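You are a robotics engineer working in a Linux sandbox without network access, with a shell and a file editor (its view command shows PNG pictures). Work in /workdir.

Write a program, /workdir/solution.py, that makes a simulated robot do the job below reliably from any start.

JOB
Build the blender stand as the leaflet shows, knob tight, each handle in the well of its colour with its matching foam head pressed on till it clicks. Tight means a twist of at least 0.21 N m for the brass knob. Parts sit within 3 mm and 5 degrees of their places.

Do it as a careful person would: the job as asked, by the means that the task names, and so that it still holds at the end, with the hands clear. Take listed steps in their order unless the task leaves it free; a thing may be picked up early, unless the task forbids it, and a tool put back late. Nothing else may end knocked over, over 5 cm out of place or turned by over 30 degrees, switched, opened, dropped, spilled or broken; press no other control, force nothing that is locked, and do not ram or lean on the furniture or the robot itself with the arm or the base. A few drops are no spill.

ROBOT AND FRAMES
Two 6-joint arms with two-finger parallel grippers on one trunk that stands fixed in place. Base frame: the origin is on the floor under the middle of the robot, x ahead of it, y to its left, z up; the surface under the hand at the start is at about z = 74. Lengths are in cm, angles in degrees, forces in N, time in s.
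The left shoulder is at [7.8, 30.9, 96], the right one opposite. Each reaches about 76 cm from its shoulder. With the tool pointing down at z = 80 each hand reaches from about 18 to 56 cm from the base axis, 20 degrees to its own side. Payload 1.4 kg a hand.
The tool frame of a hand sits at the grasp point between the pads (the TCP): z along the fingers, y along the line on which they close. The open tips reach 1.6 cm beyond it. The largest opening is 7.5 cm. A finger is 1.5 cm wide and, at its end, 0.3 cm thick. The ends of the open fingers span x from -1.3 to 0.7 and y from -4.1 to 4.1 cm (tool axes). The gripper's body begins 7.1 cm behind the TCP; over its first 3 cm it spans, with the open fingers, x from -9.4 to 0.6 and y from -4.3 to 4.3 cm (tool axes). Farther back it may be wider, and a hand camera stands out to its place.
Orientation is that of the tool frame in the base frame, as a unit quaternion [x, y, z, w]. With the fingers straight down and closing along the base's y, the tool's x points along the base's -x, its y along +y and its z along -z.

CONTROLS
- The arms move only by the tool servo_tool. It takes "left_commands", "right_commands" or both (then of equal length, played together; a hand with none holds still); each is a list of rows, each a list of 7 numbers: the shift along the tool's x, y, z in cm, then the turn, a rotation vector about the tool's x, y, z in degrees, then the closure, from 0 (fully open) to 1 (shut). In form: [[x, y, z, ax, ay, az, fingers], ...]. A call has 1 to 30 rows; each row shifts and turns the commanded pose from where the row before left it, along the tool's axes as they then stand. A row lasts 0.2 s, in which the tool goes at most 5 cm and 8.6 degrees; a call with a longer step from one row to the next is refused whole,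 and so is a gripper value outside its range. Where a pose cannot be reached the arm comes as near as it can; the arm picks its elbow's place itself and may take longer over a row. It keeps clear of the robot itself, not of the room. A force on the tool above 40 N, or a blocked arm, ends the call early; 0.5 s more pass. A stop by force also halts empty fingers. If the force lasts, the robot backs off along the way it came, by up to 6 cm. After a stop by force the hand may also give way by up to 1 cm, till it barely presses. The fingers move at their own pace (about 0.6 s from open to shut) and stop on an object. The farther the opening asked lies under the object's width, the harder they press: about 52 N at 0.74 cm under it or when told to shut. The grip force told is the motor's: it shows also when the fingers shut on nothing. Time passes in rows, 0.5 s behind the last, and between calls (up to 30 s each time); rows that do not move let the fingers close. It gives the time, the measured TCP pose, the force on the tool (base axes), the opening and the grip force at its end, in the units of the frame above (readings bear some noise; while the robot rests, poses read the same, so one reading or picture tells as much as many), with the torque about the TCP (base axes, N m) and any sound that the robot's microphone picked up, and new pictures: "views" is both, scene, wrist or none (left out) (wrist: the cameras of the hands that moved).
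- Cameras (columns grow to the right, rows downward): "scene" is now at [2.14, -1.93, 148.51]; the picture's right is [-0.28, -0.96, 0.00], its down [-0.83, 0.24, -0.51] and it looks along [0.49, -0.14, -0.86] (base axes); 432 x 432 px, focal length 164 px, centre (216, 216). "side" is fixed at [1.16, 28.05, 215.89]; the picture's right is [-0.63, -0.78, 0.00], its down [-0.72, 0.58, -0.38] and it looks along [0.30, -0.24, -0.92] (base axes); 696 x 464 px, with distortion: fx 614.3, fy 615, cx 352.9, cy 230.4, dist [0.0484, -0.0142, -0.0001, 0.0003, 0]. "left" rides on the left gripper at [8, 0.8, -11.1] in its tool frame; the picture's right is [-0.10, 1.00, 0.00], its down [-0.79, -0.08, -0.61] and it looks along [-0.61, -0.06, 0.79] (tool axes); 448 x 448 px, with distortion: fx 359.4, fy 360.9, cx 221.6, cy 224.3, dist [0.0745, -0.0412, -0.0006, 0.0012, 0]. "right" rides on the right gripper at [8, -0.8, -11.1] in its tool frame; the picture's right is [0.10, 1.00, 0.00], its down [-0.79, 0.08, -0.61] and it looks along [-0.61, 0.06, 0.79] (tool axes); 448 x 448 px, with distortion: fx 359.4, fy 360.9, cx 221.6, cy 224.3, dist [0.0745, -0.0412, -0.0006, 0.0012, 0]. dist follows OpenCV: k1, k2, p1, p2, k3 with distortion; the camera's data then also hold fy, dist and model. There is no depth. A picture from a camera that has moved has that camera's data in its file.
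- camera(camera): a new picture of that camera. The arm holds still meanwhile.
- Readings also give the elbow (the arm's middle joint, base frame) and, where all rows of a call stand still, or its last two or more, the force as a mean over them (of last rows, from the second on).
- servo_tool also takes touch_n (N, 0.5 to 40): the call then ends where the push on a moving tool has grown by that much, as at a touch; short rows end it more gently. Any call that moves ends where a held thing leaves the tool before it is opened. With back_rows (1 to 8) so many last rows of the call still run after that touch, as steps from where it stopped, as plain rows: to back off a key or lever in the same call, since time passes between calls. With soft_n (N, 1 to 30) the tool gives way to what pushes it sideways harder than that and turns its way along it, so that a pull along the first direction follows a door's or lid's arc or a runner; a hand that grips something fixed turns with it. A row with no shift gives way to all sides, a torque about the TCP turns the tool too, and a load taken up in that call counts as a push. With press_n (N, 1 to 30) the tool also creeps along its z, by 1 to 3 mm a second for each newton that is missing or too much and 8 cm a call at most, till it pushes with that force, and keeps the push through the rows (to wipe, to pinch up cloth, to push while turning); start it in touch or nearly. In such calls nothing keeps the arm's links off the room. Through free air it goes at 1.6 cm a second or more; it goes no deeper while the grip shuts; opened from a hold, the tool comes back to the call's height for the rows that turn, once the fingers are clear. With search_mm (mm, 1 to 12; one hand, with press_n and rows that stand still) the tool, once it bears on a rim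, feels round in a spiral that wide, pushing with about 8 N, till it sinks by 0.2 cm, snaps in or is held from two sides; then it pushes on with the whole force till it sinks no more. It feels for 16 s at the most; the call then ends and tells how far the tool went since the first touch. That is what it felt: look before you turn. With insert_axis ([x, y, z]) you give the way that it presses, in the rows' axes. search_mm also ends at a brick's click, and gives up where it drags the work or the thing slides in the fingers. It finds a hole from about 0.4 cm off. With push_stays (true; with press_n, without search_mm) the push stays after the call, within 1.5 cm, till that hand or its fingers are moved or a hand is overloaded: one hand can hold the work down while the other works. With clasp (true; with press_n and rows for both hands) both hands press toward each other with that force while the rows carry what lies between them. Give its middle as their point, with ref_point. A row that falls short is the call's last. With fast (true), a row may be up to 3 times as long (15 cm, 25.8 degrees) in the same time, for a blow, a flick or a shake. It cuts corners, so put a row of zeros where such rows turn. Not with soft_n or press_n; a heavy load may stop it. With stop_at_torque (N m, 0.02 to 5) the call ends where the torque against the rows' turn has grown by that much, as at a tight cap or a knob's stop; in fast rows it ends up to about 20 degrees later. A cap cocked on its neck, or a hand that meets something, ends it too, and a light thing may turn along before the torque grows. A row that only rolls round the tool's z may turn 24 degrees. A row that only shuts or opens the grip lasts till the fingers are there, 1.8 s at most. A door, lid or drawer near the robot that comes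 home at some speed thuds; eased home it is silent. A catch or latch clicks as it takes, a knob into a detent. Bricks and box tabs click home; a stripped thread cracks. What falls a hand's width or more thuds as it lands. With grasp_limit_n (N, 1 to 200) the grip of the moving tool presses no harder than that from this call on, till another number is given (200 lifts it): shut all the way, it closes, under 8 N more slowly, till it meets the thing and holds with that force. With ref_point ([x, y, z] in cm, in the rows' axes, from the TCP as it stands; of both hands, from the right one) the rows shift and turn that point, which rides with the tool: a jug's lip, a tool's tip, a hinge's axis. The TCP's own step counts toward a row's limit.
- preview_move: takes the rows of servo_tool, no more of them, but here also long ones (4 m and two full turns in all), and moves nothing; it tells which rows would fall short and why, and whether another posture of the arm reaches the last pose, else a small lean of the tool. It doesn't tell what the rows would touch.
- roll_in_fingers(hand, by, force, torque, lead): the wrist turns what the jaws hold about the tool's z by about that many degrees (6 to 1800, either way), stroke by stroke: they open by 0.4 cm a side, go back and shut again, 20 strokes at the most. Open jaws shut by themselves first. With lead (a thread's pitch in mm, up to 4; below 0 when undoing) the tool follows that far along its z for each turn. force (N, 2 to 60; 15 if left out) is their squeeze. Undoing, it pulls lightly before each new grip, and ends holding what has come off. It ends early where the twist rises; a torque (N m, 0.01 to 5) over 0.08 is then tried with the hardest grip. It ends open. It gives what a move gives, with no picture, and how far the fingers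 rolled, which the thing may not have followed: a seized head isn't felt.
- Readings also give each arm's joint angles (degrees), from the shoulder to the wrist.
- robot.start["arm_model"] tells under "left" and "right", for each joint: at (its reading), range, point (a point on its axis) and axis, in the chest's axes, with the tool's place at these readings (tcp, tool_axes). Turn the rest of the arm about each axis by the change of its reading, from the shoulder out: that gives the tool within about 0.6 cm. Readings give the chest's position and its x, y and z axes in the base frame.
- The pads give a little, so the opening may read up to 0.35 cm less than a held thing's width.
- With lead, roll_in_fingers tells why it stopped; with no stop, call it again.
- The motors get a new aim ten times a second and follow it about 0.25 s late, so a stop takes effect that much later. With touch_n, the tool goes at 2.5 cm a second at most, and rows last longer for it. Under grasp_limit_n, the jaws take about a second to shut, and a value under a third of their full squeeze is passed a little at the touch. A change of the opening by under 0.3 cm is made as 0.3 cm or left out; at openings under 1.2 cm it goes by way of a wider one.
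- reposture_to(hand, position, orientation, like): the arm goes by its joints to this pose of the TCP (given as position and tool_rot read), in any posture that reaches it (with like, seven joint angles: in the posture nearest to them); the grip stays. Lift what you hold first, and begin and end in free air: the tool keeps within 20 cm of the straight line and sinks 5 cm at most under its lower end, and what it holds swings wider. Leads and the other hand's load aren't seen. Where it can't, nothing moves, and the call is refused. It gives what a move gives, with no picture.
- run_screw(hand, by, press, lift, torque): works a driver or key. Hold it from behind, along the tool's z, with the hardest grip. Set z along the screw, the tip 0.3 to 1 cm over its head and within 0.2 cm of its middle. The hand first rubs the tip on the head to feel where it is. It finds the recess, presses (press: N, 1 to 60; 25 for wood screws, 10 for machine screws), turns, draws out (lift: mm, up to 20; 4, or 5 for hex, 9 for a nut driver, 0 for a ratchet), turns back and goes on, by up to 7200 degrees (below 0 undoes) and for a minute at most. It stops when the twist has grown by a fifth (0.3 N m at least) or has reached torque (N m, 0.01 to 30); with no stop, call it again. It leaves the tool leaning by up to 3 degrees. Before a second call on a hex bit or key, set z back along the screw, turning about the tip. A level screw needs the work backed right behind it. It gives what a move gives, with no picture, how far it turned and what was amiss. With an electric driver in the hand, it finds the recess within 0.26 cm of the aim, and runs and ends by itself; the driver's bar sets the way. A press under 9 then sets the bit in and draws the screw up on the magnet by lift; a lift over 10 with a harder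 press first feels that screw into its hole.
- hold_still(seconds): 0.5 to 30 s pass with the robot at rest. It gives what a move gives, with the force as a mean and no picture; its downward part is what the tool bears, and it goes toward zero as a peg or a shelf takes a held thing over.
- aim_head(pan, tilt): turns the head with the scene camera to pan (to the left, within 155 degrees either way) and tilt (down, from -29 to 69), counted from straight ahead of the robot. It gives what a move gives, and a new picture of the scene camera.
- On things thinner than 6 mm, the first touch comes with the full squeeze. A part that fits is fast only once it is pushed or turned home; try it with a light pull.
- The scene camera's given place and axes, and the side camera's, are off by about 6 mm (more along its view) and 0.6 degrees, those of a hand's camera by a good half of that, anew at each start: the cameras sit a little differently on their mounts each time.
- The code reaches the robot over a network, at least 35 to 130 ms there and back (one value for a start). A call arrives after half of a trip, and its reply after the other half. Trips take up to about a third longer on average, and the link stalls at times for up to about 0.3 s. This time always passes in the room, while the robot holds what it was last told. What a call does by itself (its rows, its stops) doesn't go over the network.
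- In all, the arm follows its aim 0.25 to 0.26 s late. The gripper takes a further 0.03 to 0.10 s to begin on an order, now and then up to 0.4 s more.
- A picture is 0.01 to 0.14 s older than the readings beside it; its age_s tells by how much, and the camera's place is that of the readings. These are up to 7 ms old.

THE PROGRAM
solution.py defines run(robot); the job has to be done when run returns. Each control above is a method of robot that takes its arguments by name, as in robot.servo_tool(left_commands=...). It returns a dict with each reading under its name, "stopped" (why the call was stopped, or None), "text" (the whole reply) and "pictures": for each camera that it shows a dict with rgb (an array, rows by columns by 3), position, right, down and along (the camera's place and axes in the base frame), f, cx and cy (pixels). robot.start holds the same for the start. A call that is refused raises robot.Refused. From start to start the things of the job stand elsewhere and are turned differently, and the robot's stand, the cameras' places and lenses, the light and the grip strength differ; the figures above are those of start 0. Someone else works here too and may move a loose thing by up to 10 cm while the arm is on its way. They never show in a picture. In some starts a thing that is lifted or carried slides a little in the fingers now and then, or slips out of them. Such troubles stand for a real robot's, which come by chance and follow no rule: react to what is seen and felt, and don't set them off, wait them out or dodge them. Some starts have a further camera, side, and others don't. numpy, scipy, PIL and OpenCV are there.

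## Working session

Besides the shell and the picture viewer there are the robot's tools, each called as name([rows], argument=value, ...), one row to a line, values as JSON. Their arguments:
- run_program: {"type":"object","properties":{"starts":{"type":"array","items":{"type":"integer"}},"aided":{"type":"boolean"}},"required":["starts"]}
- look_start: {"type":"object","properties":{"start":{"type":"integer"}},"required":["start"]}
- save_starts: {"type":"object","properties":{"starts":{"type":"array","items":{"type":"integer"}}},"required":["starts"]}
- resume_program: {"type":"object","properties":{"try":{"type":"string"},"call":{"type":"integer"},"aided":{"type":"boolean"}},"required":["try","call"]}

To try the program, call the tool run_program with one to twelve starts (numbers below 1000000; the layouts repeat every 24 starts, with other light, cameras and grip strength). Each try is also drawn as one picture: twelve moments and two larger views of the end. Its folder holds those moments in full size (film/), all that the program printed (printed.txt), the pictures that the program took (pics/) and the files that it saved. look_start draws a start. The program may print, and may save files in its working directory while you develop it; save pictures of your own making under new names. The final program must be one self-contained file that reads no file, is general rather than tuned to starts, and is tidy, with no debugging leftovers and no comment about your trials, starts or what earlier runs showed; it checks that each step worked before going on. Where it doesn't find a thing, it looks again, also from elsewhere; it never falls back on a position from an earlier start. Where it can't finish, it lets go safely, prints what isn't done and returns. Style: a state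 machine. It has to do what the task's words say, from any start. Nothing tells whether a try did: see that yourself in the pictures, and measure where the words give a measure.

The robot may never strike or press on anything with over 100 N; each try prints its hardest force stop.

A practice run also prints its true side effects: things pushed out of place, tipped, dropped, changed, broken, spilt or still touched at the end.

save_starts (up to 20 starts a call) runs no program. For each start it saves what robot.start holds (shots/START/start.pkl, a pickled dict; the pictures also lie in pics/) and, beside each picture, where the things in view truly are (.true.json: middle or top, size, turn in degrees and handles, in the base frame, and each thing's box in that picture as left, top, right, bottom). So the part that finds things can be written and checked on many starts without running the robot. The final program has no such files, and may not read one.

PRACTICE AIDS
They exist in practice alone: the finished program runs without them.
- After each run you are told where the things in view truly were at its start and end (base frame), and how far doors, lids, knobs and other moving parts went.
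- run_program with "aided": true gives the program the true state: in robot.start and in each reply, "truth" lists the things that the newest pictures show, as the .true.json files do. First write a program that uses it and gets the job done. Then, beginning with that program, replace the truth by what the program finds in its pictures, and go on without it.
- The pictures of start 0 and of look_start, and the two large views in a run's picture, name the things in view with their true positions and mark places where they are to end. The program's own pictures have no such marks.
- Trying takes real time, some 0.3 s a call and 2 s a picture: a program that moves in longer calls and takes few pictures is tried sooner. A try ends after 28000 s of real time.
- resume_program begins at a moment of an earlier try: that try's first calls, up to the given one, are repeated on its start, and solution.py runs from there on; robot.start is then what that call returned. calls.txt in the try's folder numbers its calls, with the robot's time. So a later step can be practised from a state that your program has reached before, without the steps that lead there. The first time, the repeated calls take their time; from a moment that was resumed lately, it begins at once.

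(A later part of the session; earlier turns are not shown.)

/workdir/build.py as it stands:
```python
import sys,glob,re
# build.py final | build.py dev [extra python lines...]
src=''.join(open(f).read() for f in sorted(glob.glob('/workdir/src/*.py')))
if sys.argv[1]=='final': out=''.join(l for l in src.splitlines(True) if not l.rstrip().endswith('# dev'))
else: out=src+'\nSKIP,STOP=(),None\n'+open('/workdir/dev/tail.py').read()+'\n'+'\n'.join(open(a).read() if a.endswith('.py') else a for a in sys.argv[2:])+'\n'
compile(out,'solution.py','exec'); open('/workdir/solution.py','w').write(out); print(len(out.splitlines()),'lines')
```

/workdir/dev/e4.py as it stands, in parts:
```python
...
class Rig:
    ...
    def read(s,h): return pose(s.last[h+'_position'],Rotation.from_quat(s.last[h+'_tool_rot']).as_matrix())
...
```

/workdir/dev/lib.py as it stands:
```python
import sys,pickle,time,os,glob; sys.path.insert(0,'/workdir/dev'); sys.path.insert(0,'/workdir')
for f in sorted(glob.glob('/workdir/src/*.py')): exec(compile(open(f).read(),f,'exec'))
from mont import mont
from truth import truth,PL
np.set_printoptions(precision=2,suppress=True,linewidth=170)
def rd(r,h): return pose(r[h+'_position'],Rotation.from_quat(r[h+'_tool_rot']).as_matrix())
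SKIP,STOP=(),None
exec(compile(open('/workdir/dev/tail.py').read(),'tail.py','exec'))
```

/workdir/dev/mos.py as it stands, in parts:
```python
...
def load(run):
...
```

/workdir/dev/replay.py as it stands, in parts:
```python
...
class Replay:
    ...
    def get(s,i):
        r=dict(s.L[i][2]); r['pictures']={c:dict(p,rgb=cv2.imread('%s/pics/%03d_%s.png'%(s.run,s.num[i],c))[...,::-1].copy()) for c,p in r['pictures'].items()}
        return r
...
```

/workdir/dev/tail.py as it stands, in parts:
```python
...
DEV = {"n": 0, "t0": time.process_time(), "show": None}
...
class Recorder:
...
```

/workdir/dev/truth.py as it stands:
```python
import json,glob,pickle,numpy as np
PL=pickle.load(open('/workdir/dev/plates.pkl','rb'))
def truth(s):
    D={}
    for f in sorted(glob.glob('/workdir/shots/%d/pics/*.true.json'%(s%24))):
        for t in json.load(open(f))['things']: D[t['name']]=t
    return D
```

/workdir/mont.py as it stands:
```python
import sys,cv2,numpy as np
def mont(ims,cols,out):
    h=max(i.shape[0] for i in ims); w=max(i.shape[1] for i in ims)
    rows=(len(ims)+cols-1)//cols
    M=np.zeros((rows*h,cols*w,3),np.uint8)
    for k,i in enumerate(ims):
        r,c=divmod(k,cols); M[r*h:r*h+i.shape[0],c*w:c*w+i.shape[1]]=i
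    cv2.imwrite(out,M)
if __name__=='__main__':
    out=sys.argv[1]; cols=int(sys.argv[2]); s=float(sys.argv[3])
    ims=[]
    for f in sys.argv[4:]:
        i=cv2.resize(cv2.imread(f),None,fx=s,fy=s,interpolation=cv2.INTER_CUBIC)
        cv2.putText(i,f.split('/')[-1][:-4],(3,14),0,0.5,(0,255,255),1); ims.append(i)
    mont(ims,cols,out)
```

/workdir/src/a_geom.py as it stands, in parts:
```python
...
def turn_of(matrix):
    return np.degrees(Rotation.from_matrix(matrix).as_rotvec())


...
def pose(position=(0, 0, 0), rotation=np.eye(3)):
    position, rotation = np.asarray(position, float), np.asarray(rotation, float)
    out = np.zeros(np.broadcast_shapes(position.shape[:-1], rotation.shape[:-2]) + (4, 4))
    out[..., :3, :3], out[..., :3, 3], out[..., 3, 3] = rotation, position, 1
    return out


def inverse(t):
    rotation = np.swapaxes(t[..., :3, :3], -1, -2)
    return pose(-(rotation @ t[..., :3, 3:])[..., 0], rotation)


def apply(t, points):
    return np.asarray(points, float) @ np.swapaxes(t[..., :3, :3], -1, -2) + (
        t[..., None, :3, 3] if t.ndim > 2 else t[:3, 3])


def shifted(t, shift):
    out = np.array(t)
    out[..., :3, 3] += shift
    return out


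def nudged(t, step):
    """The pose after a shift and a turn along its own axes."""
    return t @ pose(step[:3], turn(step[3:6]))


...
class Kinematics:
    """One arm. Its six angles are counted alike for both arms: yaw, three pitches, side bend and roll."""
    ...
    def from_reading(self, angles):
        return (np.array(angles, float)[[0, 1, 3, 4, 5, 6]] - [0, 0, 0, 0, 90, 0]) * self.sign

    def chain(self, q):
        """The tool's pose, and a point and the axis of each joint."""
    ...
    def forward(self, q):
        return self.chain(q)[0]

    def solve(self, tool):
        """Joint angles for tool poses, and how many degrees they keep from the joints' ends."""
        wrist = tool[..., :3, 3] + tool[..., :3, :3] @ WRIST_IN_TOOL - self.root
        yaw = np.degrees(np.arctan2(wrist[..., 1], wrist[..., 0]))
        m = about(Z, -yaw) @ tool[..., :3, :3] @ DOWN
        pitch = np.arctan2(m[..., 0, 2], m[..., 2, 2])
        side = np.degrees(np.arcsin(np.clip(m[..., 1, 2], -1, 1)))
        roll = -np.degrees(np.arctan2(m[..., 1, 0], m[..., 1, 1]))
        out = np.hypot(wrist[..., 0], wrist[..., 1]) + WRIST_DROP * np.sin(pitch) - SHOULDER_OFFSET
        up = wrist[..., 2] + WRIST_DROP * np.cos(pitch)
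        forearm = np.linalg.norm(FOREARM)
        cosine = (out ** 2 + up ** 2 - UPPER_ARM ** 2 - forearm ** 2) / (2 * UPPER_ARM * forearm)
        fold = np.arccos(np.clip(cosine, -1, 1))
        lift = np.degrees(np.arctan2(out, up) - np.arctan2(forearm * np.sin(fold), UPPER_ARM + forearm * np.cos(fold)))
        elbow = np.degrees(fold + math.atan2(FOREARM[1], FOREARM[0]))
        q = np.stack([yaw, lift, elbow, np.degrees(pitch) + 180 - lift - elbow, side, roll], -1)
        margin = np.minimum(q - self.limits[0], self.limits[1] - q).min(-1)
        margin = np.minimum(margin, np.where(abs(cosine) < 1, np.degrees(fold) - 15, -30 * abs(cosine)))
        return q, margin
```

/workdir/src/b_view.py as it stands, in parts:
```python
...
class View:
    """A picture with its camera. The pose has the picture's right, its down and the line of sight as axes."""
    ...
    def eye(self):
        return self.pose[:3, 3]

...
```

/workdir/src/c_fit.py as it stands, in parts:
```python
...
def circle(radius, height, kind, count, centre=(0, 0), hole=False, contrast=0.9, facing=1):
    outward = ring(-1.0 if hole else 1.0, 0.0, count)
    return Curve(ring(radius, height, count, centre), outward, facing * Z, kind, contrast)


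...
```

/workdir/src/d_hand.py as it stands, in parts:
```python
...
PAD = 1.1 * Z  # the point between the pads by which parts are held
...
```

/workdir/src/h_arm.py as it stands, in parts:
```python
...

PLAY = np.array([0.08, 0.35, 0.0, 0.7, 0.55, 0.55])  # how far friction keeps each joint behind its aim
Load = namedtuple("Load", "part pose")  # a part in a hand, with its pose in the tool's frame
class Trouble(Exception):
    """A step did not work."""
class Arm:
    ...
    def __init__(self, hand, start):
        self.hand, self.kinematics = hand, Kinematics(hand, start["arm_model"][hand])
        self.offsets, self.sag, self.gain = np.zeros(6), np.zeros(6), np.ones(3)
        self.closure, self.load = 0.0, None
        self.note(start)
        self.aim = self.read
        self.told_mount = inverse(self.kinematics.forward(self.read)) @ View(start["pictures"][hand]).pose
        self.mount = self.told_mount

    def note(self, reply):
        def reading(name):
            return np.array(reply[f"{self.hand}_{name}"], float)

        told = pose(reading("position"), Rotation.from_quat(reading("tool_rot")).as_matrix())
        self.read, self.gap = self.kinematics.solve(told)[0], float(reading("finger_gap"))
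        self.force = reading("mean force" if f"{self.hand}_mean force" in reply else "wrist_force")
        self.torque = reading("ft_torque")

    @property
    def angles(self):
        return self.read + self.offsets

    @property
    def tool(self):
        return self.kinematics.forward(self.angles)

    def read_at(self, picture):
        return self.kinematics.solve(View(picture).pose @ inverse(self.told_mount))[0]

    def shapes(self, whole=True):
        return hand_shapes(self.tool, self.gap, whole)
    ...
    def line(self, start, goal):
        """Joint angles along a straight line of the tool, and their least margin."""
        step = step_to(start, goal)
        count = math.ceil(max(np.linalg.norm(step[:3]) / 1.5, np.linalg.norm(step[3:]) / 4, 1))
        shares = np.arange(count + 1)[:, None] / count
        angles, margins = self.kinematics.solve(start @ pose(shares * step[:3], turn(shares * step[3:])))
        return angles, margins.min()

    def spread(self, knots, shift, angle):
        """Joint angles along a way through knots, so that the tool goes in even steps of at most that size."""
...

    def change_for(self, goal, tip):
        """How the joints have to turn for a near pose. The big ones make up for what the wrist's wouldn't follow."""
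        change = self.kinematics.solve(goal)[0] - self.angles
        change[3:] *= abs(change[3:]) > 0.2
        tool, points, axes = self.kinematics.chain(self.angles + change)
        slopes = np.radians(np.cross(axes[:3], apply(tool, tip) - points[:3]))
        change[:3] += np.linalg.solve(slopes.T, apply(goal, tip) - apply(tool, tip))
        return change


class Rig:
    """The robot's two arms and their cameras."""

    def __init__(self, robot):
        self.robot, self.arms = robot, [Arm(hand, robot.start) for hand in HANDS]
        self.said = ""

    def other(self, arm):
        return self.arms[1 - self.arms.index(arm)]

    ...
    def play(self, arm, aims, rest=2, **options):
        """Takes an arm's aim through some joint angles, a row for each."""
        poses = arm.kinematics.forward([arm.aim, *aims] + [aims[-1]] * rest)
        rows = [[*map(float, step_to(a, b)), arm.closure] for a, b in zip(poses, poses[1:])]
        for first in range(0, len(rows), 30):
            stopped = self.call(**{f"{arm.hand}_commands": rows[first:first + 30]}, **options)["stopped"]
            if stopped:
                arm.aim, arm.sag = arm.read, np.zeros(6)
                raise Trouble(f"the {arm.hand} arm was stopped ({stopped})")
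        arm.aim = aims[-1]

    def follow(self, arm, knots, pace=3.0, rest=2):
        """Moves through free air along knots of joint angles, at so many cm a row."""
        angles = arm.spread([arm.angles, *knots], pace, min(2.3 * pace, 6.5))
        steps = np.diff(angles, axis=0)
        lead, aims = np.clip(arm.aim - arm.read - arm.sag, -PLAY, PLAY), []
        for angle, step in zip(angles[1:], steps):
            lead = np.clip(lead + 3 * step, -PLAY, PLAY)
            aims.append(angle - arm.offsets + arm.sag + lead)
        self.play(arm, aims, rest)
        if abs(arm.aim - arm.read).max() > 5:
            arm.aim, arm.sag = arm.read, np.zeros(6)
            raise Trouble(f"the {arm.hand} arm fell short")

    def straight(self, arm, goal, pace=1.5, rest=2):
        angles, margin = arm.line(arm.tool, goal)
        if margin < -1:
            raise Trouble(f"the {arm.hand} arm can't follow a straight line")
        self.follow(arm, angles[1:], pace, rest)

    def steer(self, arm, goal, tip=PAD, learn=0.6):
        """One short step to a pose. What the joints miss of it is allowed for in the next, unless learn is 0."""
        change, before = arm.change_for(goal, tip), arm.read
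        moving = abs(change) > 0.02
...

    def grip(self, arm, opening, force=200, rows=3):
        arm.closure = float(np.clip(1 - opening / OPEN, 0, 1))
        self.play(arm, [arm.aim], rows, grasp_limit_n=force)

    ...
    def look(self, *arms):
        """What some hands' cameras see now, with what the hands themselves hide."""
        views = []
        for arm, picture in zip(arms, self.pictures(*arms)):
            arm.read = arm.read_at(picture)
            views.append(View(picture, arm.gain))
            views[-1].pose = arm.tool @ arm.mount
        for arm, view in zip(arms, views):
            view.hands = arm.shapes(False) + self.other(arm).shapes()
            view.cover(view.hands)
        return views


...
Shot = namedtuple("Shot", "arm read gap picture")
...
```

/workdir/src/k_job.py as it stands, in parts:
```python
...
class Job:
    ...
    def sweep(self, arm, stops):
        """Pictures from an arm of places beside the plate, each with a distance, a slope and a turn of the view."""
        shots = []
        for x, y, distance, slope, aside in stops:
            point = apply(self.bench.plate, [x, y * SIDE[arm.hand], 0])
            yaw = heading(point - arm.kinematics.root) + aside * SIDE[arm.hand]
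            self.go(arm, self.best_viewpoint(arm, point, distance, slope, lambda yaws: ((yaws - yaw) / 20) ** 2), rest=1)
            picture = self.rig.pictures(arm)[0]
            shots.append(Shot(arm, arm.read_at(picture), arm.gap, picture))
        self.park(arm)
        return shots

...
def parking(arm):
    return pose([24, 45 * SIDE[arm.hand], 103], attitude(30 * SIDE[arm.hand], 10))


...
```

```bash
cd /workdir && python - <<'E'
p='/workdir/src/h_arm.py'; s=open(p).read()
s=s.replace('''        told = pose(reading("position"), Rotation.from_quat(reading("tool_rot")).as_matrix())
        self.read, self.gap = self.kinematics.solve(told)[0], float(reading("finger_gap"))
''','''        self.read = self.kinematics.sharpened(self.kinematics.from_reading(reading("joint angles")), reading("position"),
                                              Rotation.from_quat(reading("tool_rot")).as_matrix())
        self.gap = float(reading("finger_gap"))
''')
s=s.replace('''    def read_at(self, picture):
        return self.kinematics.solve(View(picture).pose @ inverse(self.told_mount))[0]

''','').replace("            arm.read = arm.read_at(picture)\n","")
s=s.replace('''        tool, points, axes = self.kinematics.chain(self.angles + change)
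        slopes = np.radians(np.cross(axes[:3], apply(tool, tip) - points[:3]))
        change[:3] += np.linalg.solve(slopes.T, apply(goal, tip) - apply(tool, tip))
''','''        tool, slopes = self.kinematics.slopes(self.angles + change, tip)
        change[:3] += np.linalg.solve(slopes[:3, :3], apply(goal, tip) - apply(tool, tip))
''')
open(p,'w').write(s)
p='/workdir/src/k_job.py'; s=open(p).read()
s=s.replace("Shot(arm, arm.read_at(picture), arm.gap, picture)","Shot(arm, arm.read, arm.gap, picture)")
open(p,'w').write(s)
p='/workdir/src/a_geom.py'; s=open(p).read()
s=s.replace('''    def solve(self, tool):''','''    def slopes(self, q, tip=(0, 0, 0)):
        """The tool's pose, and how a point of it shifts and how it turns for a degree of each joint."""
        tool, points, axes = self.chain(q)
        return tool, np.c_[np.radians(np.cross(axes, apply(tool, tip) - points)), axes].T

    def sharpened(self, q, position, rotation):
        """Joint angles from their rounded readings and the rounded pose of the tool."""
        tool, slopes = self.slopes(q)
        weights = np.repeat([10.0, 0.8], 3)
        misses = np.r_[position - tool[:3, 3], turn_of(rotation @ tool[:3, :3].T)] * weights
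        return q + np.linalg.lstsq(np.r_[slopes * weights[:, None], np.eye(6)], np.r_[misses, np.zeros(6)], None)[0]

    def solve(self, tool):''')
open(p,'w').write(s)
E
cat > dev/x1.py <<'E'
def run(robot):
    rec = Recorder(robot); DEV["file"] = open("log.txt", "w")
    rig=Rig(rec); arm=rig.arms[0]
    rig.follow(rig.arms[1],[rig.arms[1].kinematics.solve(parking(rig.arms[1]))[0]])
    rng=np.random.default_rng(1); out=[]
    for q in ([-43.8,38,65,42,-20,-26.],[-30,15,90,55,10,20.],[-35,55,45,35,0,0.]):
        q=np.array(q); rig.follow(arm,[q],rest=3); base=arm.aim.copy()
        for i in range(36):
            d=rng.normal(size=6)*[.25,.6,.6,1,.9,.9]*(rng.random(6)<.7)
            a0,r0=arm.aim,arm.read
            rig.play(arm,[a0+d-.15*(a0-base)*(d!=0)],2); out.append((a0,r0,arm.aim,arm.read,arm.force))
    pickle.dump(out,open('steps.pkl','wb'))
E
python build.py dev dev/x1.py
```

```text
1770 lines
```

run_program(starts=[3,8])

```text
start 3: the program ran to its end; ended at 140 s after 112 calls; force stops 0; side effects: none; picture: runs/012_start3/film.png
truly, at the start (base frame, cm): thick spacer middle [53.4, 20.2, 76.5], turned 153.0 degrees; holed disc middle [54.8, -41.1, 76.0], turned -176.0 degrees; slim sleeve middle [31.8, 0.0, 76.8], turned -103.0 degrees; red blender handle middle [36.3, 26.7, 79.0], turned 131.0 degrees; orange blender handle middle [31.4, -5.7, 79.0], turned 161.0 degrees; yellow blender handle middle [40.8, 8.7, 79.0], turned 110.0 degrees; green blender handle middle [63.3, 10.3, 79.0], turned -4.0 degrees; teal blender handle middle [31.9, 8.7, 79.0], turned -177.0 degrees; blue blender handle middle [49.3, 8.9, 79.0], turned 39.0 degrees; purple blender handle middle [42.8, 18.9, 79.0], turned 87.0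 degrees; pink blender handle middle [48.1, 13.8, 79.0], turned 16.0 degrees; brass knob middle [36.6, 2.1, 75.8], turned 75.0 degrees; red foam head middle [57.7, -22.6, 75.9], turned 8.0 degrees; orange foam head middle [40.5, -37.5, 75.9], turned -90.0 degrees; yellow foam head middle [38.5, -26.4, 75.9], turned 173.0 degrees; green foam head middle [42.0, -22.2, 75.9], turned 1.0 degrees
truly, at the end (base frame, cm): thick spacer middle [53.4, 20.2, 76.5], turned 153.0 degrees; holed disc middle [54.8, -41.1, 76.0], turned -176.0 degrees; slim sleeve middle [31.8, 0.0, 76.8], turned -103.0 degrees; red blender handle middle [36.3, 26.7, 79.0], turned 131.0 degrees; orange blender handle middle [31.4, -5.7, 79.0], turned 161.0 degrees; yellow blender handle middle [40.8, 8.7, 79.0], turned 110.0 degrees; green blender handle middle [63.3, 10.3, 79.0], turned -4.0 degrees; teal blender handle middle [31.9, 8.7, 79.0], turned -177.0 degrees; blue blender handle middle [49.3, 8.9, 79.0], turned 39.0 degrees; purple blender handle middle [42.8, 18.9, 79.0], turned 87.0 degrees; pink blender handle middle [48.1, 13.8, 79.0], turned 16.0 degrees; brass knob middle [36.6, 2.1, 75.8], turned 75.0 degrees; red foam head middle [57.7, -22.6, 75.9], turned 8.0 degrees; orange foam head middle [40.5, -37.5, 75.9], turned -90.0 degrees; yellow foam head middle [38.5, -26.4, 75.9], turned 173.0 degrees; green foam head middle [42.0, -22.2, 75.9], turned 1.0 degrees

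start 8: the program ran to its end; ended at 137 s after 112 calls; force stops 0; side effects: none; picture: runs/012_start8/film.png
truly, at the start (base frame, cm): thick spacer middle [73.4, 17.0, 76.5], turned -78.0 degrees; holed disc middle [69.3, -28.3, 76.0], turned 0.0 degrees; slim sleeve middle [62.9, 15.7, 76.8], turned -177.0 degrees; red blender handle middle [42.0, 25.6, 79.0], turned 67.0 degrees; orange blender handle middle [41.7, 17.2, 79.0], turned 92.0 degrees; yellow blender handle middle [52.3, 13.6, 79.0], turned -6.0 degrees; green blender handle middle [48.8, 19.9, 79.0], turned 150.0 degrees; teal blender handle middle [50.3, 29.1, 79.0], turned 64.0 degrees; blue blender handle middle [43.7, 7.3, 79.0], turned 132.0 degrees; purple blender handle middle [43.0, -8.2, 79.0], turned -121.0 degrees; pink blender handle middle [72.5, 25.4, 79.0], turned -87.0 degrees; brass knob middle [68.0, 10.9, 75.8], turned 73.0 degrees; red foam head middle [43.3, 1.3, 75.9], turned -3.0 degrees; orange foam head middle [46.1, -26.5, 75.9], turned 18.0 degrees; yellow foam head middle [57.4, -17.2, 75.9], turned 99.0 degrees; green foam head middle [55.8, -27.0, 75.9], turned -99.0 degrees
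truly, at the end (base frame, cm): thick spacer middle [73.4, 17.0, 76.5], turned -78.0 degrees; holed disc middle [69.3, -28.3, 76.0], turned 0.0 degrees; slim sleeve middle [62.9, 15.7, 76.8], turned -177.0 degrees; red blender handle middle [42.0, 25.6, 79.0], turned 67.0 degrees; orange blender handle middle [41.7, 17.2, 79.0], turned 92.0 degrees; yellow blender handle middle [52.3, 13.6, 79.0], turned -6.0 degrees; green blender handle middle [48.8, 19.9, 79.0], turned 150.0 degrees; teal blender handle middle [50.3, 29.1, 79.0], turned 64.0 degrees; blue blender handle middle [43.7, 7.3, 79.0], turned 132.0 degrees; purple blender handle middle [43.0, -8.2, 79.0], turned -121.0 degrees; pink blender handle middle [72.5, 25.4, 79.0], turned -87.0 degrees; brass knob middle [68.0, 10.9, 75.8], turned 73.0 degrees; red foam head middle [43.3, 1.3, 75.9], turned -3.0 degrees; orange foam head middle [46.1, -26.5, 75.9], turned 18.0 degrees; yellow foam head middle [57.4, -17.2, 75.9], turned 99.0 degrees; green foam head middle [55.8, -27.0, 75.9], turned -99.0 degrees
```

```bash
cd /workdir/dev && cat > t5.py <<'E'
from lib import *
import matplotlib; matplotlib.use('Agg'); import matplotlib.pyplot as plt
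fig,ax=plt.subplots(2,6,figsize=(18,6))
for row,s in enumerate((3,8)):
    a0,r0,a1,r1,F=map(np.array,zip(*pickle.load(open('../runs/012_start%d/steps.pkl'%s,'rb'))))
    for j in range(6):
        ax[row,j].scatter((a1-r0)[:,j],(a1-r1)[:,j],c=np.arange(len(a0))//36,s=12,cmap='brg'); ax[row,j].grid(); ax[row,j].set_title('j%d: lag after vs aim-old read'%(j+1),fontsize=9)
plt.tight_layout(); plt.savefig('../v/p.png',dpi=80)
E
python t5.py
```

```text
Traceback (most recent call last):
  File "/workdir/dev/t5.py", line 2, in <module>
    import matplotlib; matplotlib.use('Agg'); import matplotlib.pyplot as plt
    ^^^^^^^^^^^^^^^^^
ModuleNotFoundError: No module named 'matplotlib'
```

```bash
cd /workdir/dev && cat > plot.py <<'E'
import cv2,numpy as np
def scatter(x,y,c=None,title='',size=260,line=False):
    im=np.full((size,size,3),255,np.uint8); x=np.asarray(x,float); y=np.asarray(y,float)
    xl,xh,yl,yh=x.min(),x.max(),y.min(),y.max()
    f=lambda a,b:(int(15+(a-xl)/(xh-xl+1e-9)*(size-30)),int(size-15-(b-yl)/(yh-yl+1e-9)*(size-45)))
    cv2.line(im,f(xl,0),f(xh,0),(200,200,200)); cv2.line(im,f(0,yl),f(0,yh),(200,200,200))
    cols=[(255,0,0),(0,0,255),(0,160,0),(0,160,200),(200,0,200),(0,0,0)]
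    for i,(a,b) in enumerate(zip(x,y)):
        cv2.circle(im,f(a,b),2,cols[int(c[i])%6] if c is not None else cols[0],-1)
        if line and i: cv2.line(im,f(x[i-1],y[i-1]),f(a,b),(150,150,150))
    cv2.putText(im,'%s x%.1f..%.1f y%.2f..%.2f'%(title,xl,xh,yl,yh),(2,12),0,.38,(0,0,0)); return im
E
cat > t5.py <<'E'
from lib import *
from plot import scatter
ims=[]
for row,s in enumerate((3,8)):
    a0,r0,a1,r1,F=map(np.array,zip(*pickle.load(open('../runs/012_start%d/steps.pkl'%s,'rb'))))
    for j in range(6): ims.append(scatter((a1-r0)[:,j],(a1-r1)[:,j],np.arange(len(a0))//36,'j%d'%(j+1)))
mont(ims,6,'../v/p.png')
E
python t5.py
```

```text
(no output)
```

View /workdir/v/p.png

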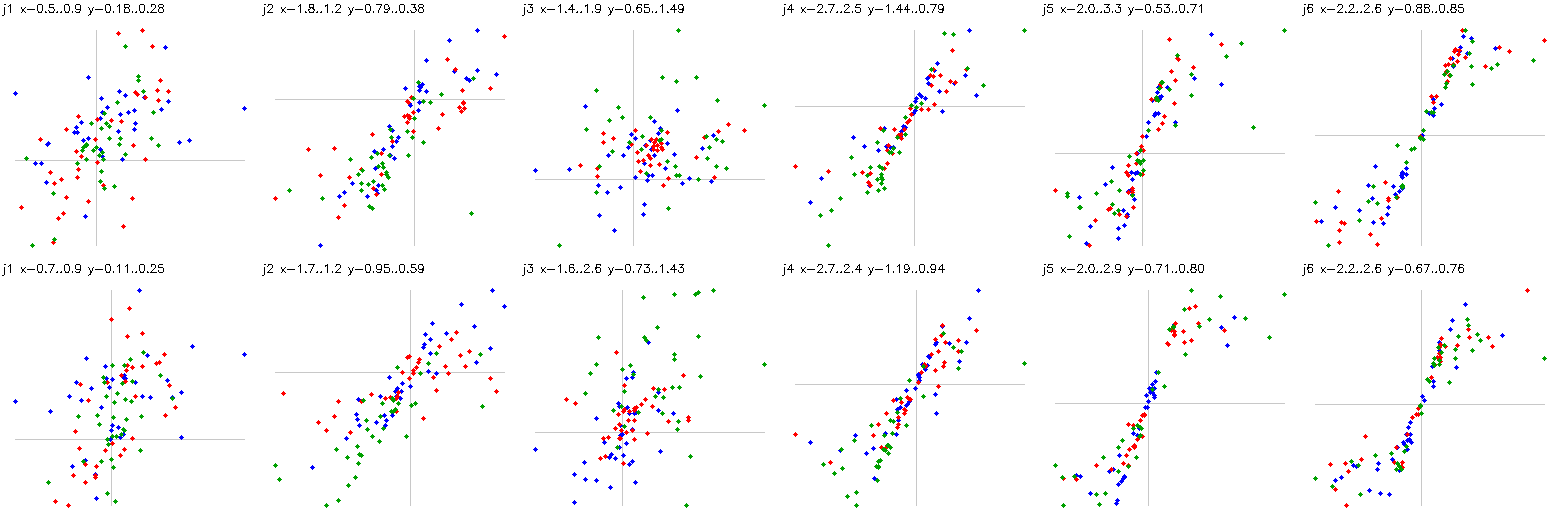

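```bash
cd /workdir/dev && cat > t5.py <<'E'
from lib import *
from plot import scatter
st=pickle.load(open('/workdir/shots/3/start.pkl','rb')); K=Kinematics('left',st['arm_model']['left'])
D={}
for s in (3,8):
    a0,r0,a1,r1,F=D[s]=list(map(np.array,zip(*pickle.load(open('../runs/012_start%d/steps.pkl'%s,'rb')))))
    g=np.eye(3)[np.arange(len(a0))//36]
    for j in range(6):
        y=(a1-r1)[:,j]
        def model(x): return x[:3]@g.T+np.clip((a1-r0)[:,j]-x[:3]@g.T,-x[3],x[3])
        x=least_squares(lambda x:model(x)-y,[0,0,0,.3]).x; e=y-model(x)
        A=np.c_[a1-a0,a0-r0,g]; c=np.linalg.lstsq(A,e,None)[0]
        print(s,'j%d'%(j+1),x,'rms %.3f'%e.std(),'after regress %.3f'%(e-A@c).std(),c[:12])
print(np.corrcoef((D[3][2]-D[3][3])[:,0],(D[8][2]-D[8][3])[:,0])[0,1],np.corrcoef((D[3][2]-D[3][3])[:,2],(D[8][2]-D[8][3])[:,2])[0,1])
a0,r0,a1,r1,F=D[3]
for i in range(36,56): print((a1-a0)[i],(r1-r0)[i],(a1-r1)[i])
E
python t5.py
```

```text
3 j1 [0.07 0.04 0.04 0.05] rms 0.077 after regress 0.070 [-0.01  0.01  0.01  0.    0.   -0.01  0.19  0.07 -0.01  0.   -0.    0.03]
3 j2 [-0.16 -0.2  -0.26  0.25] rms 0.128 after regress 0.121 [-0.    0.01  0.02  0.    0.02  0.02 -0.04 -0.03  0.09 -0.02 -0.01 -0.03]
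3 j3 [0.19 0.27 0.36 0.05] rms 0.294 after regress 0.279 [ 0.04 -0.06  0.03 -0.02 -0.08 -0.04  0.21  0.06  0.    0.06  0.03  0.04]
3 j4 [-0.14 -0.19 -0.18  0.53] rms 0.192 after regress 0.169 [-0.15 -0.    0.02  0.05  0.04  0.04 -0.16 -0.17 -0.1  -0.12  0.03  0.02]
3 j5 [0.01 0.08 0.08 0.35] rms 0.118 after regress 0.104 [ 0.06  0.01  0.03  0.    0.03 -0.04 -0.19  0.1  -0.03 -0.03 -0.01  0.01]
3 j6 [ 0.09  0.   -0.    0.64] rms 0.109 after regress 0.102 [ 0.01  0.01  0.04 -0.02  0.01  0.    0.03  0.12  0.01  0.    0.02 -0.01]
8 j1 [0.08 0.04 0.04 0.04] rms 0.065 after regress 0.062 [-0.02  0.01  0.02 -0.    0.01 -0.01  0.1   0.01  0.02 -0.01 -0.   -0.  ]
8 j2 [-0.05 -0.15 -0.43  0.26] rms 0.147 after regress 0.135 [ 0.05 -0.01  0.01  0.02  0.01 -0.02 -0.4   0.1  -0.04  0.02  0.06 -0.02]
8 j3 [-0.07  0.19  0.5   0.14] rms 0.363 after regress 0.342 [-0.06 -0.03 -0.06 -0.06  0.    0.02  0.96 -0.4  -0.1  -0.1  -0.05  0.01]
8 j4 [-0.13 -0.11 -0.29  0.5 ] rms 0.172 after regress 0.162 [ 0.01  0.    0.04  0.02  0.03 -0.01 -0.05 -0.03 -0.15 -0.04 -0.03 -0.03]
8 j5 [-0.01  0.02  0.05  0.53] rms 0.093 after regress 0.085 [-0.01  0.01  0.02 -0.02  0.02 -0.01  0.01  0.02 -0.   -0.05 -0.04 -0.  ]
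8 j6 [-0.    0.03 -0.03  0.44] rms 0.090 after regress 0.087 [ 0.02 -0.01 -0.01 -0.02 -0.    0.01  0.2   0.01  0.04  0.02 -0.01 -0.01]
0.27001112755294754 0.2770091043245478
[ 0.11  0.89 -0.3   0.    0.16 -0.17] [ 0.23  0.46 -0.05  0.11  0.31  0.09] [ 0.13 -0.16  0.33  0.31  0.21  0.57]
[ 0.    0.52  0.87  0.87  0.   -0.36] [-0.14  0.45  0.72  0.79 -0.1  -0.1 ] [ 0.27 -0.08  0.48  0.38  0.31  0.31]
[0. 0. 0. 0. 0. 0.] [-0.01  0.    0.02  0.    0.   -0.  ] [ 0.28 -0.09  0.47  0.38  0.31  0.31]
[ 0.05 -0.2  -0.22  0.    0.11  0.47] [ 0.09 -0.06  0.03  0.17  0.02  0.1 ] [ 0.24 -0.23  0.21  0.21  0.4   0.69]
[ 0.05  0.17  0.   -0.37  0.42  0.  ] [ 0.16  0.05 -0.03  0.02  0.27  0.01] [ 0.13 -0.1   0.24 -0.17  0.55  0.68]
[-0.24 -0.92  0.    1.04  0.14  0.17] [-0.19 -0.75  0.1   0.29  0.22 -0.01] [ 0.09 -0.27  0.14  0.58  0.47  0.85]
[-0.34  1.24 -0.88  0.    0.    0.98] [-0.2   0.91 -0.89  0.26  0.29  1.16] [-0.05  0.06  0.14  0.32  0.18  0.68]
[ 0.47 -1.03 -0.42 -0.39  0.6   0.06] [ 0.28 -0.33 -0.68  0.01  0.36  0.14] [ 0.15 -0.64  0.41 -0.09  0.42  0.6 ]
[ 0.   -0.56  0.    0.    0.    0.  ] [ 0.06 -0.79  0.11 -0.07  0.04 -0.02] [ 0.08 -0.41  0.3  -0.02  0.38  0.62]
[0.13 0.   0.   0.82 0.   0.71] [ 0.29 -0.12 -0.07  0.54  0.24  0.78] [-0.08 -0.29  0.37  0.26  0.14  0.55]
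[-0.    0.71  0.   -0.85 -0.91 -1.63] [-0.09  0.2   0.22 -0.19 -0.44 -0.28] [ 0.01  0.22  0.15 -0.4  -0.32 -0.79]
[0.   0.41 0.   0.77 0.   0.04] [-0.08  0.65 -0.04  0.04 -0.2  -0.38] [ 0.09 -0.01  0.19  0.33 -0.13 -0.38]
[ 0.    0.    0.    0.6   0.   -1.82] [ 0.    0.16 -0.15  0.67 -0.13 -1.51] [ 0.09 -0.17  0.34  0.25 -0.   -0.69]
[ 0.21 -0.35 -0.28  0.48  0.    0.  ] [ 0.29 -0.04 -0.2   0.57  0.12 -0.17] [ 0.   -0.48  0.26  0.16 -0.12 -0.52]
[-0.44  0.    0.    0.    0.   -1.19] [-0.33  0.03 -0.14  0.19 -0.06 -0.86] [-0.1  -0.51  0.4  -0.03 -0.06 -0.85]
[-0.01 -0.32  0.   -0.96  1.88 -0.87] [-0.08 -0.41  0.05 -0.17  1.2  -0.96] [-0.02 -0.42  0.36 -0.82  0.63 -0.76]
[ 0.18  0.    1.22  0.48 -0.64 -0.07] [ 0.3  -0.02  1.08 -0.04 -0.05 -0.17] [-0.14 -0.41  0.49 -0.3   0.04 -0.66]
[-0.11  0.93  0.    0.    0.   -0.27] [-0.07  0.36  0.48 -0.01  0.03 -0.06] [-0.17  0.16  0.01 -0.29  0.02 -0.87]
[ 0.    0.44 -0.43  0.    0.   -0.87] [-0.24  0.67 -0.79  0.04 -0.08 -1.3 ] [ 0.07 -0.06  0.37 -0.33  0.1  -0.44]
[-0.11  0.   -0.79 -0.85  0.65 -1.24] [ 0.04  0.03 -0.88 -0.5   0.46 -0.98] [-0.09 -0.09  0.46 -0.68  0.29 -0.7 ]
```

```bash
cd /workdir && python - <<'E'
p='/workdir/src/h_arm.py'; s=open(p).read()
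s=s.replace("PLAY = np.array([0.08, 0.35, 0.0, 0.7, 0.55, 0.55])","PLAY = np.array([0.04, 0.25, 0.1, 0.5, 0.42, 0.5])")
s=s.replace("self.offsets, self.sag, self.gain = np.zeros(6), np.zeros(6), np.ones(3)","self.offsets, self.gain = np.zeros(6), np.ones(3)")
s=s.replace("        self.aim = self.read\n        self.told_mount","        self.forget_aim()\n        self.told_mount")
s=s.replace('''    @property
    def angles(self):''','''    def forget_aim(self):
        """The robot aims at where it is."""
        self.aim, self.lead, self.sag = self.read, np.zeros(6), np.zeros(6)
        self.wanted = self.read

    def aims_for(self, angles):
        """What to aim at for the joints to come to some angles, one set after the other."""
        aims = []
        for wanted in angles - self.offsets + self.sag:
            self.lead, self.wanted = np.clip(self.lead + LEADK * (wanted - self.wanted), -PLAY, PLAY), wanted
            aims.append(wanted + self.lead)
        return aims

    @property
    def angles(self):''')
a=s.index('    def change_for'); b=s.index('class Rig')
s=s[:a]+'''    def learn(self, goal, tip, share):
        """Allows for a share of what the tool misses of a pose. The big joints make up for a wrist that sticks."""
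        change = self.kinematics.solve(goal)[0] - self.angles
        change[3:] -= np.clip(change[3:], -DEAD, DEAD)
        tool, slopes = self.kinematics.slopes(self.angles + change, tip)
        change[:3] += np.linalg.solve(slopes[:3, :3], apply(goal, tip) - apply(tool, tip))
        self.sag = self.sag + share * np.clip(change, -2, 2)


LEADK, DEAD = 2.0, 0.2


'''+s[b:]
s=s.replace("arm.aim, arm.sag = arm.read, np.zeros(6)\n                raise Trouble(f\"the {arm.hand} arm was stopped","arm.forget_aim()\n                raise Trouble(f\"the {arm.hand} arm was stopped")
a=s.index('    def follow'); b=s.index('    def grip')
s=s[:a]+'''    def follow(self, arm, knots, pace=3.0, rest=2):
        """Moves through free air along knots of joint angles, at so many cm a row."""
        self.play(arm, arm.aims_for(arm.spread([arm.angles, *knots], pace, min(2.3 * pace, 6.5))[1:]), rest)
        if abs(arm.aim - arm.read).max() > 6:
            arm.forget_aim()
            raise Trouble(f"the {arm.hand} arm fell short")
        if rest > 1:
            arm.learn(arm.kinematics.forward(knots[-1]), PAD, 0.6)

    def straight(self, arm, goal, pace=1.5, rest=2):
        angles, margin = arm.line(arm.tool, goal)
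        if margin < -1:
            raise Trouble(f"the {arm.hand} arm can't follow a straight line")
        self.follow(arm, angles[1:], pace, rest)

    def steer(self, arm, goal, tip=PAD, learn=0.35):
        """One short step to a pose. A share of what the tip misses of it is allowed for in the next."""
        aim, = arm.aims_for(arm.kinematics.solve(goal)[0][None])
        self.play(arm, arm.spread([arm.aim, aim], 0.6, 3)[1:])
        arm.learn(goal, tip, learn)

'''+s[b:]
open(p,'w').write(s)
E
cat > dev/t6.py <<'E'
from lib import *
import lib
st=pickle.load(open('/workdir/shots/3/start.pkl','rb'))
class R: start=st
def trial(rng,gain):
    rig=Rig(R); arm=rig.arms[0]; K=arm.kinematics
    band=np.array([.05,.26,.1,.52,.45,.54])*rng.uniform(.7,1.3,6); sag=rng.normal(size=6)*[.04,.25,.3,.15,.05,.05]
    def play(a,aims,rest=2,**k):
        prev=arm.aim
        for aim in aims:
            for m in ((prev+aim)/2,aim):
                n=K.solve(nudged(K.forward(m),rng.normal(size=6)*np.repeat([.05,.09],3)))[0]-sag; arm.read=np.clip(arm.read,n-band,n+band)
            prev=aim
        arm.aim=aims[-1]
    rig.play=play
    q=np.array([-40,rng.uniform(25,45),rng.uniform(55,80),40,rng.uniform(-25,25),-26.]); T=K.forward(q)
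    arm.read=q+rng.normal(size=6)*3; arm.forget_aim(); rig.follow(arm,[q]); out=[]; tip=PAD+T[:3,:3].T@[0,0,-2.3]
    for i in range(14):
        if i==2: T=nudged(T,rng.normal(size=6)*np.repeat([.12,.9],3))
        if i==5: T=nudged(T,rng.normal(size=6)*np.repeat([.04,.3],3))
        T=shifted(T,-.3*Z); rig.steer(arm,T,tip,gain); e=turn_of(arm.tool[:3,:3]@T[:3,:3].T)
        out.append([np.linalg.norm((apply(arm.tool,tip)-apply(T,tip))[:2]),np.linalg.norm(e[:2]),e[2]])
    return out
np.set_printoptions(precision=3)
for k,d,g in [(2,.2,.35),(1,.2,.35),(4,.2,.35),(2,.1,.35),(2,.4,.35),(2,.2,.2),(2,.2,.5),(3,.3,.25)]:
    lib.LEADK,lib.DEAD=k,d; rng=np.random.default_rng(0); E=np.array([trial(rng,g) for _ in range(40)])
    print(k,d,g,np.sqrt((E[:,2:5]**2).mean((0,1))),np.sqrt((E[:,7:]**2).mean((0,1))))
E
cd dev; python t6.py
```

```text
2 0.2 0.35 [0.11  0.263 0.159] [0.084 0.232 0.168]
1 0.2 0.35 [0.103 0.289 0.199] [0.083 0.24  0.135]
4 0.2 0.35 [0.104 0.244 0.147] [0.096 0.226 0.144]
2 0.1 0.35 [0.1   0.246 0.16 ] [0.085 0.195 0.142]
2 0.4 0.35 [0.101 0.271 0.146] [0.082 0.251 0.165]
2 0.2 0.2 [0.105 0.281 0.172] [0.082 0.214 0.148]
2 0.2 0.5 [0.088 0.224 0.158] [0.094 0.204 0.143]
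3 0.3 0.25 [0.097 0.267 0.152] [0.093 0.232 0.187]
```

```bash
cd /workdir && sed -i 's/LEADK \* (wanted/2 * (wanted/; s/-DEAD, DEAD)/-0.15, 0.15)/; /^LEADK, DEAD/,+2d; s/learn=0.35/learn=0.3/' src/h_arm.py && cd dev && cat > t5.py <<'E'
from replay import *
R=Replay('/workdir/runs/010_start3'); rig=Rig(R); a=rig.arms[0]; T=a.kinematics.forward(a.read); D=[]
for i,(n,k,r) in enumerate(R.L):
    for row in k.get('left_commands',[]): T=nudged(T,np.array(row))
    a.note(r)
    if 60<i<88 and 'left_commands' in k:
        _,J=a.kinematics.slopes(a.read); J=np.r_[np.degrees(J[:3])/100,J[3:]]
        D.append((np.radians(a.kinematics.solve(T)[0]-a.read),J.T@np.r_[a.force,a.torque]))
lag,tau=map(np.array,zip(*D))
for j in range(6): print(j+1,np.polyfit(lag[:,j],tau[:,j],1),np.corrcoef(lag[:,j],tau[:,j])[0,1],tau[:,j].std())
E
python t5.py; grep -n "^class Rig" -B8 ../src/h_arm.py
```

```text
1 [-117.77   -0.04] -0.40254213668561156 0.41806759685297024
2 [-98.79  -0.31] -0.3316059929047696 1.8939168337832835
3 [-73.28  -0.44] -0.24034410566634776 2.1351055902957974
4 [50.57  0.15] 0.2661520694385049 1.6243495753610326
5 [-1.22 -0.01] -0.051697088306961445 0.19077021526499238
6 [-12.71   0.01] -0.6246099405794514 0.19149735340280374
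89-        """Allows for a share of what the tool misses of a pose. The big joints make up for a wrist that sticks."""
90-        change = self.kinematics.solve(goal)[0] - self.angles
91-        change[3:] -= np.clip(change[3:], -0.15, 0.15)
92-        tool, slopes = self.kinematics.slopes(self.angles + change, tip)
93-        change[:3] += np.linalg.solve(slopes[:3, :3], apply(goal, tip) - apply(tool, tip))
94-        self.sag = self.sag + share * np.clip(change, -2, 2)
95-
96-
97:class Rig:
```

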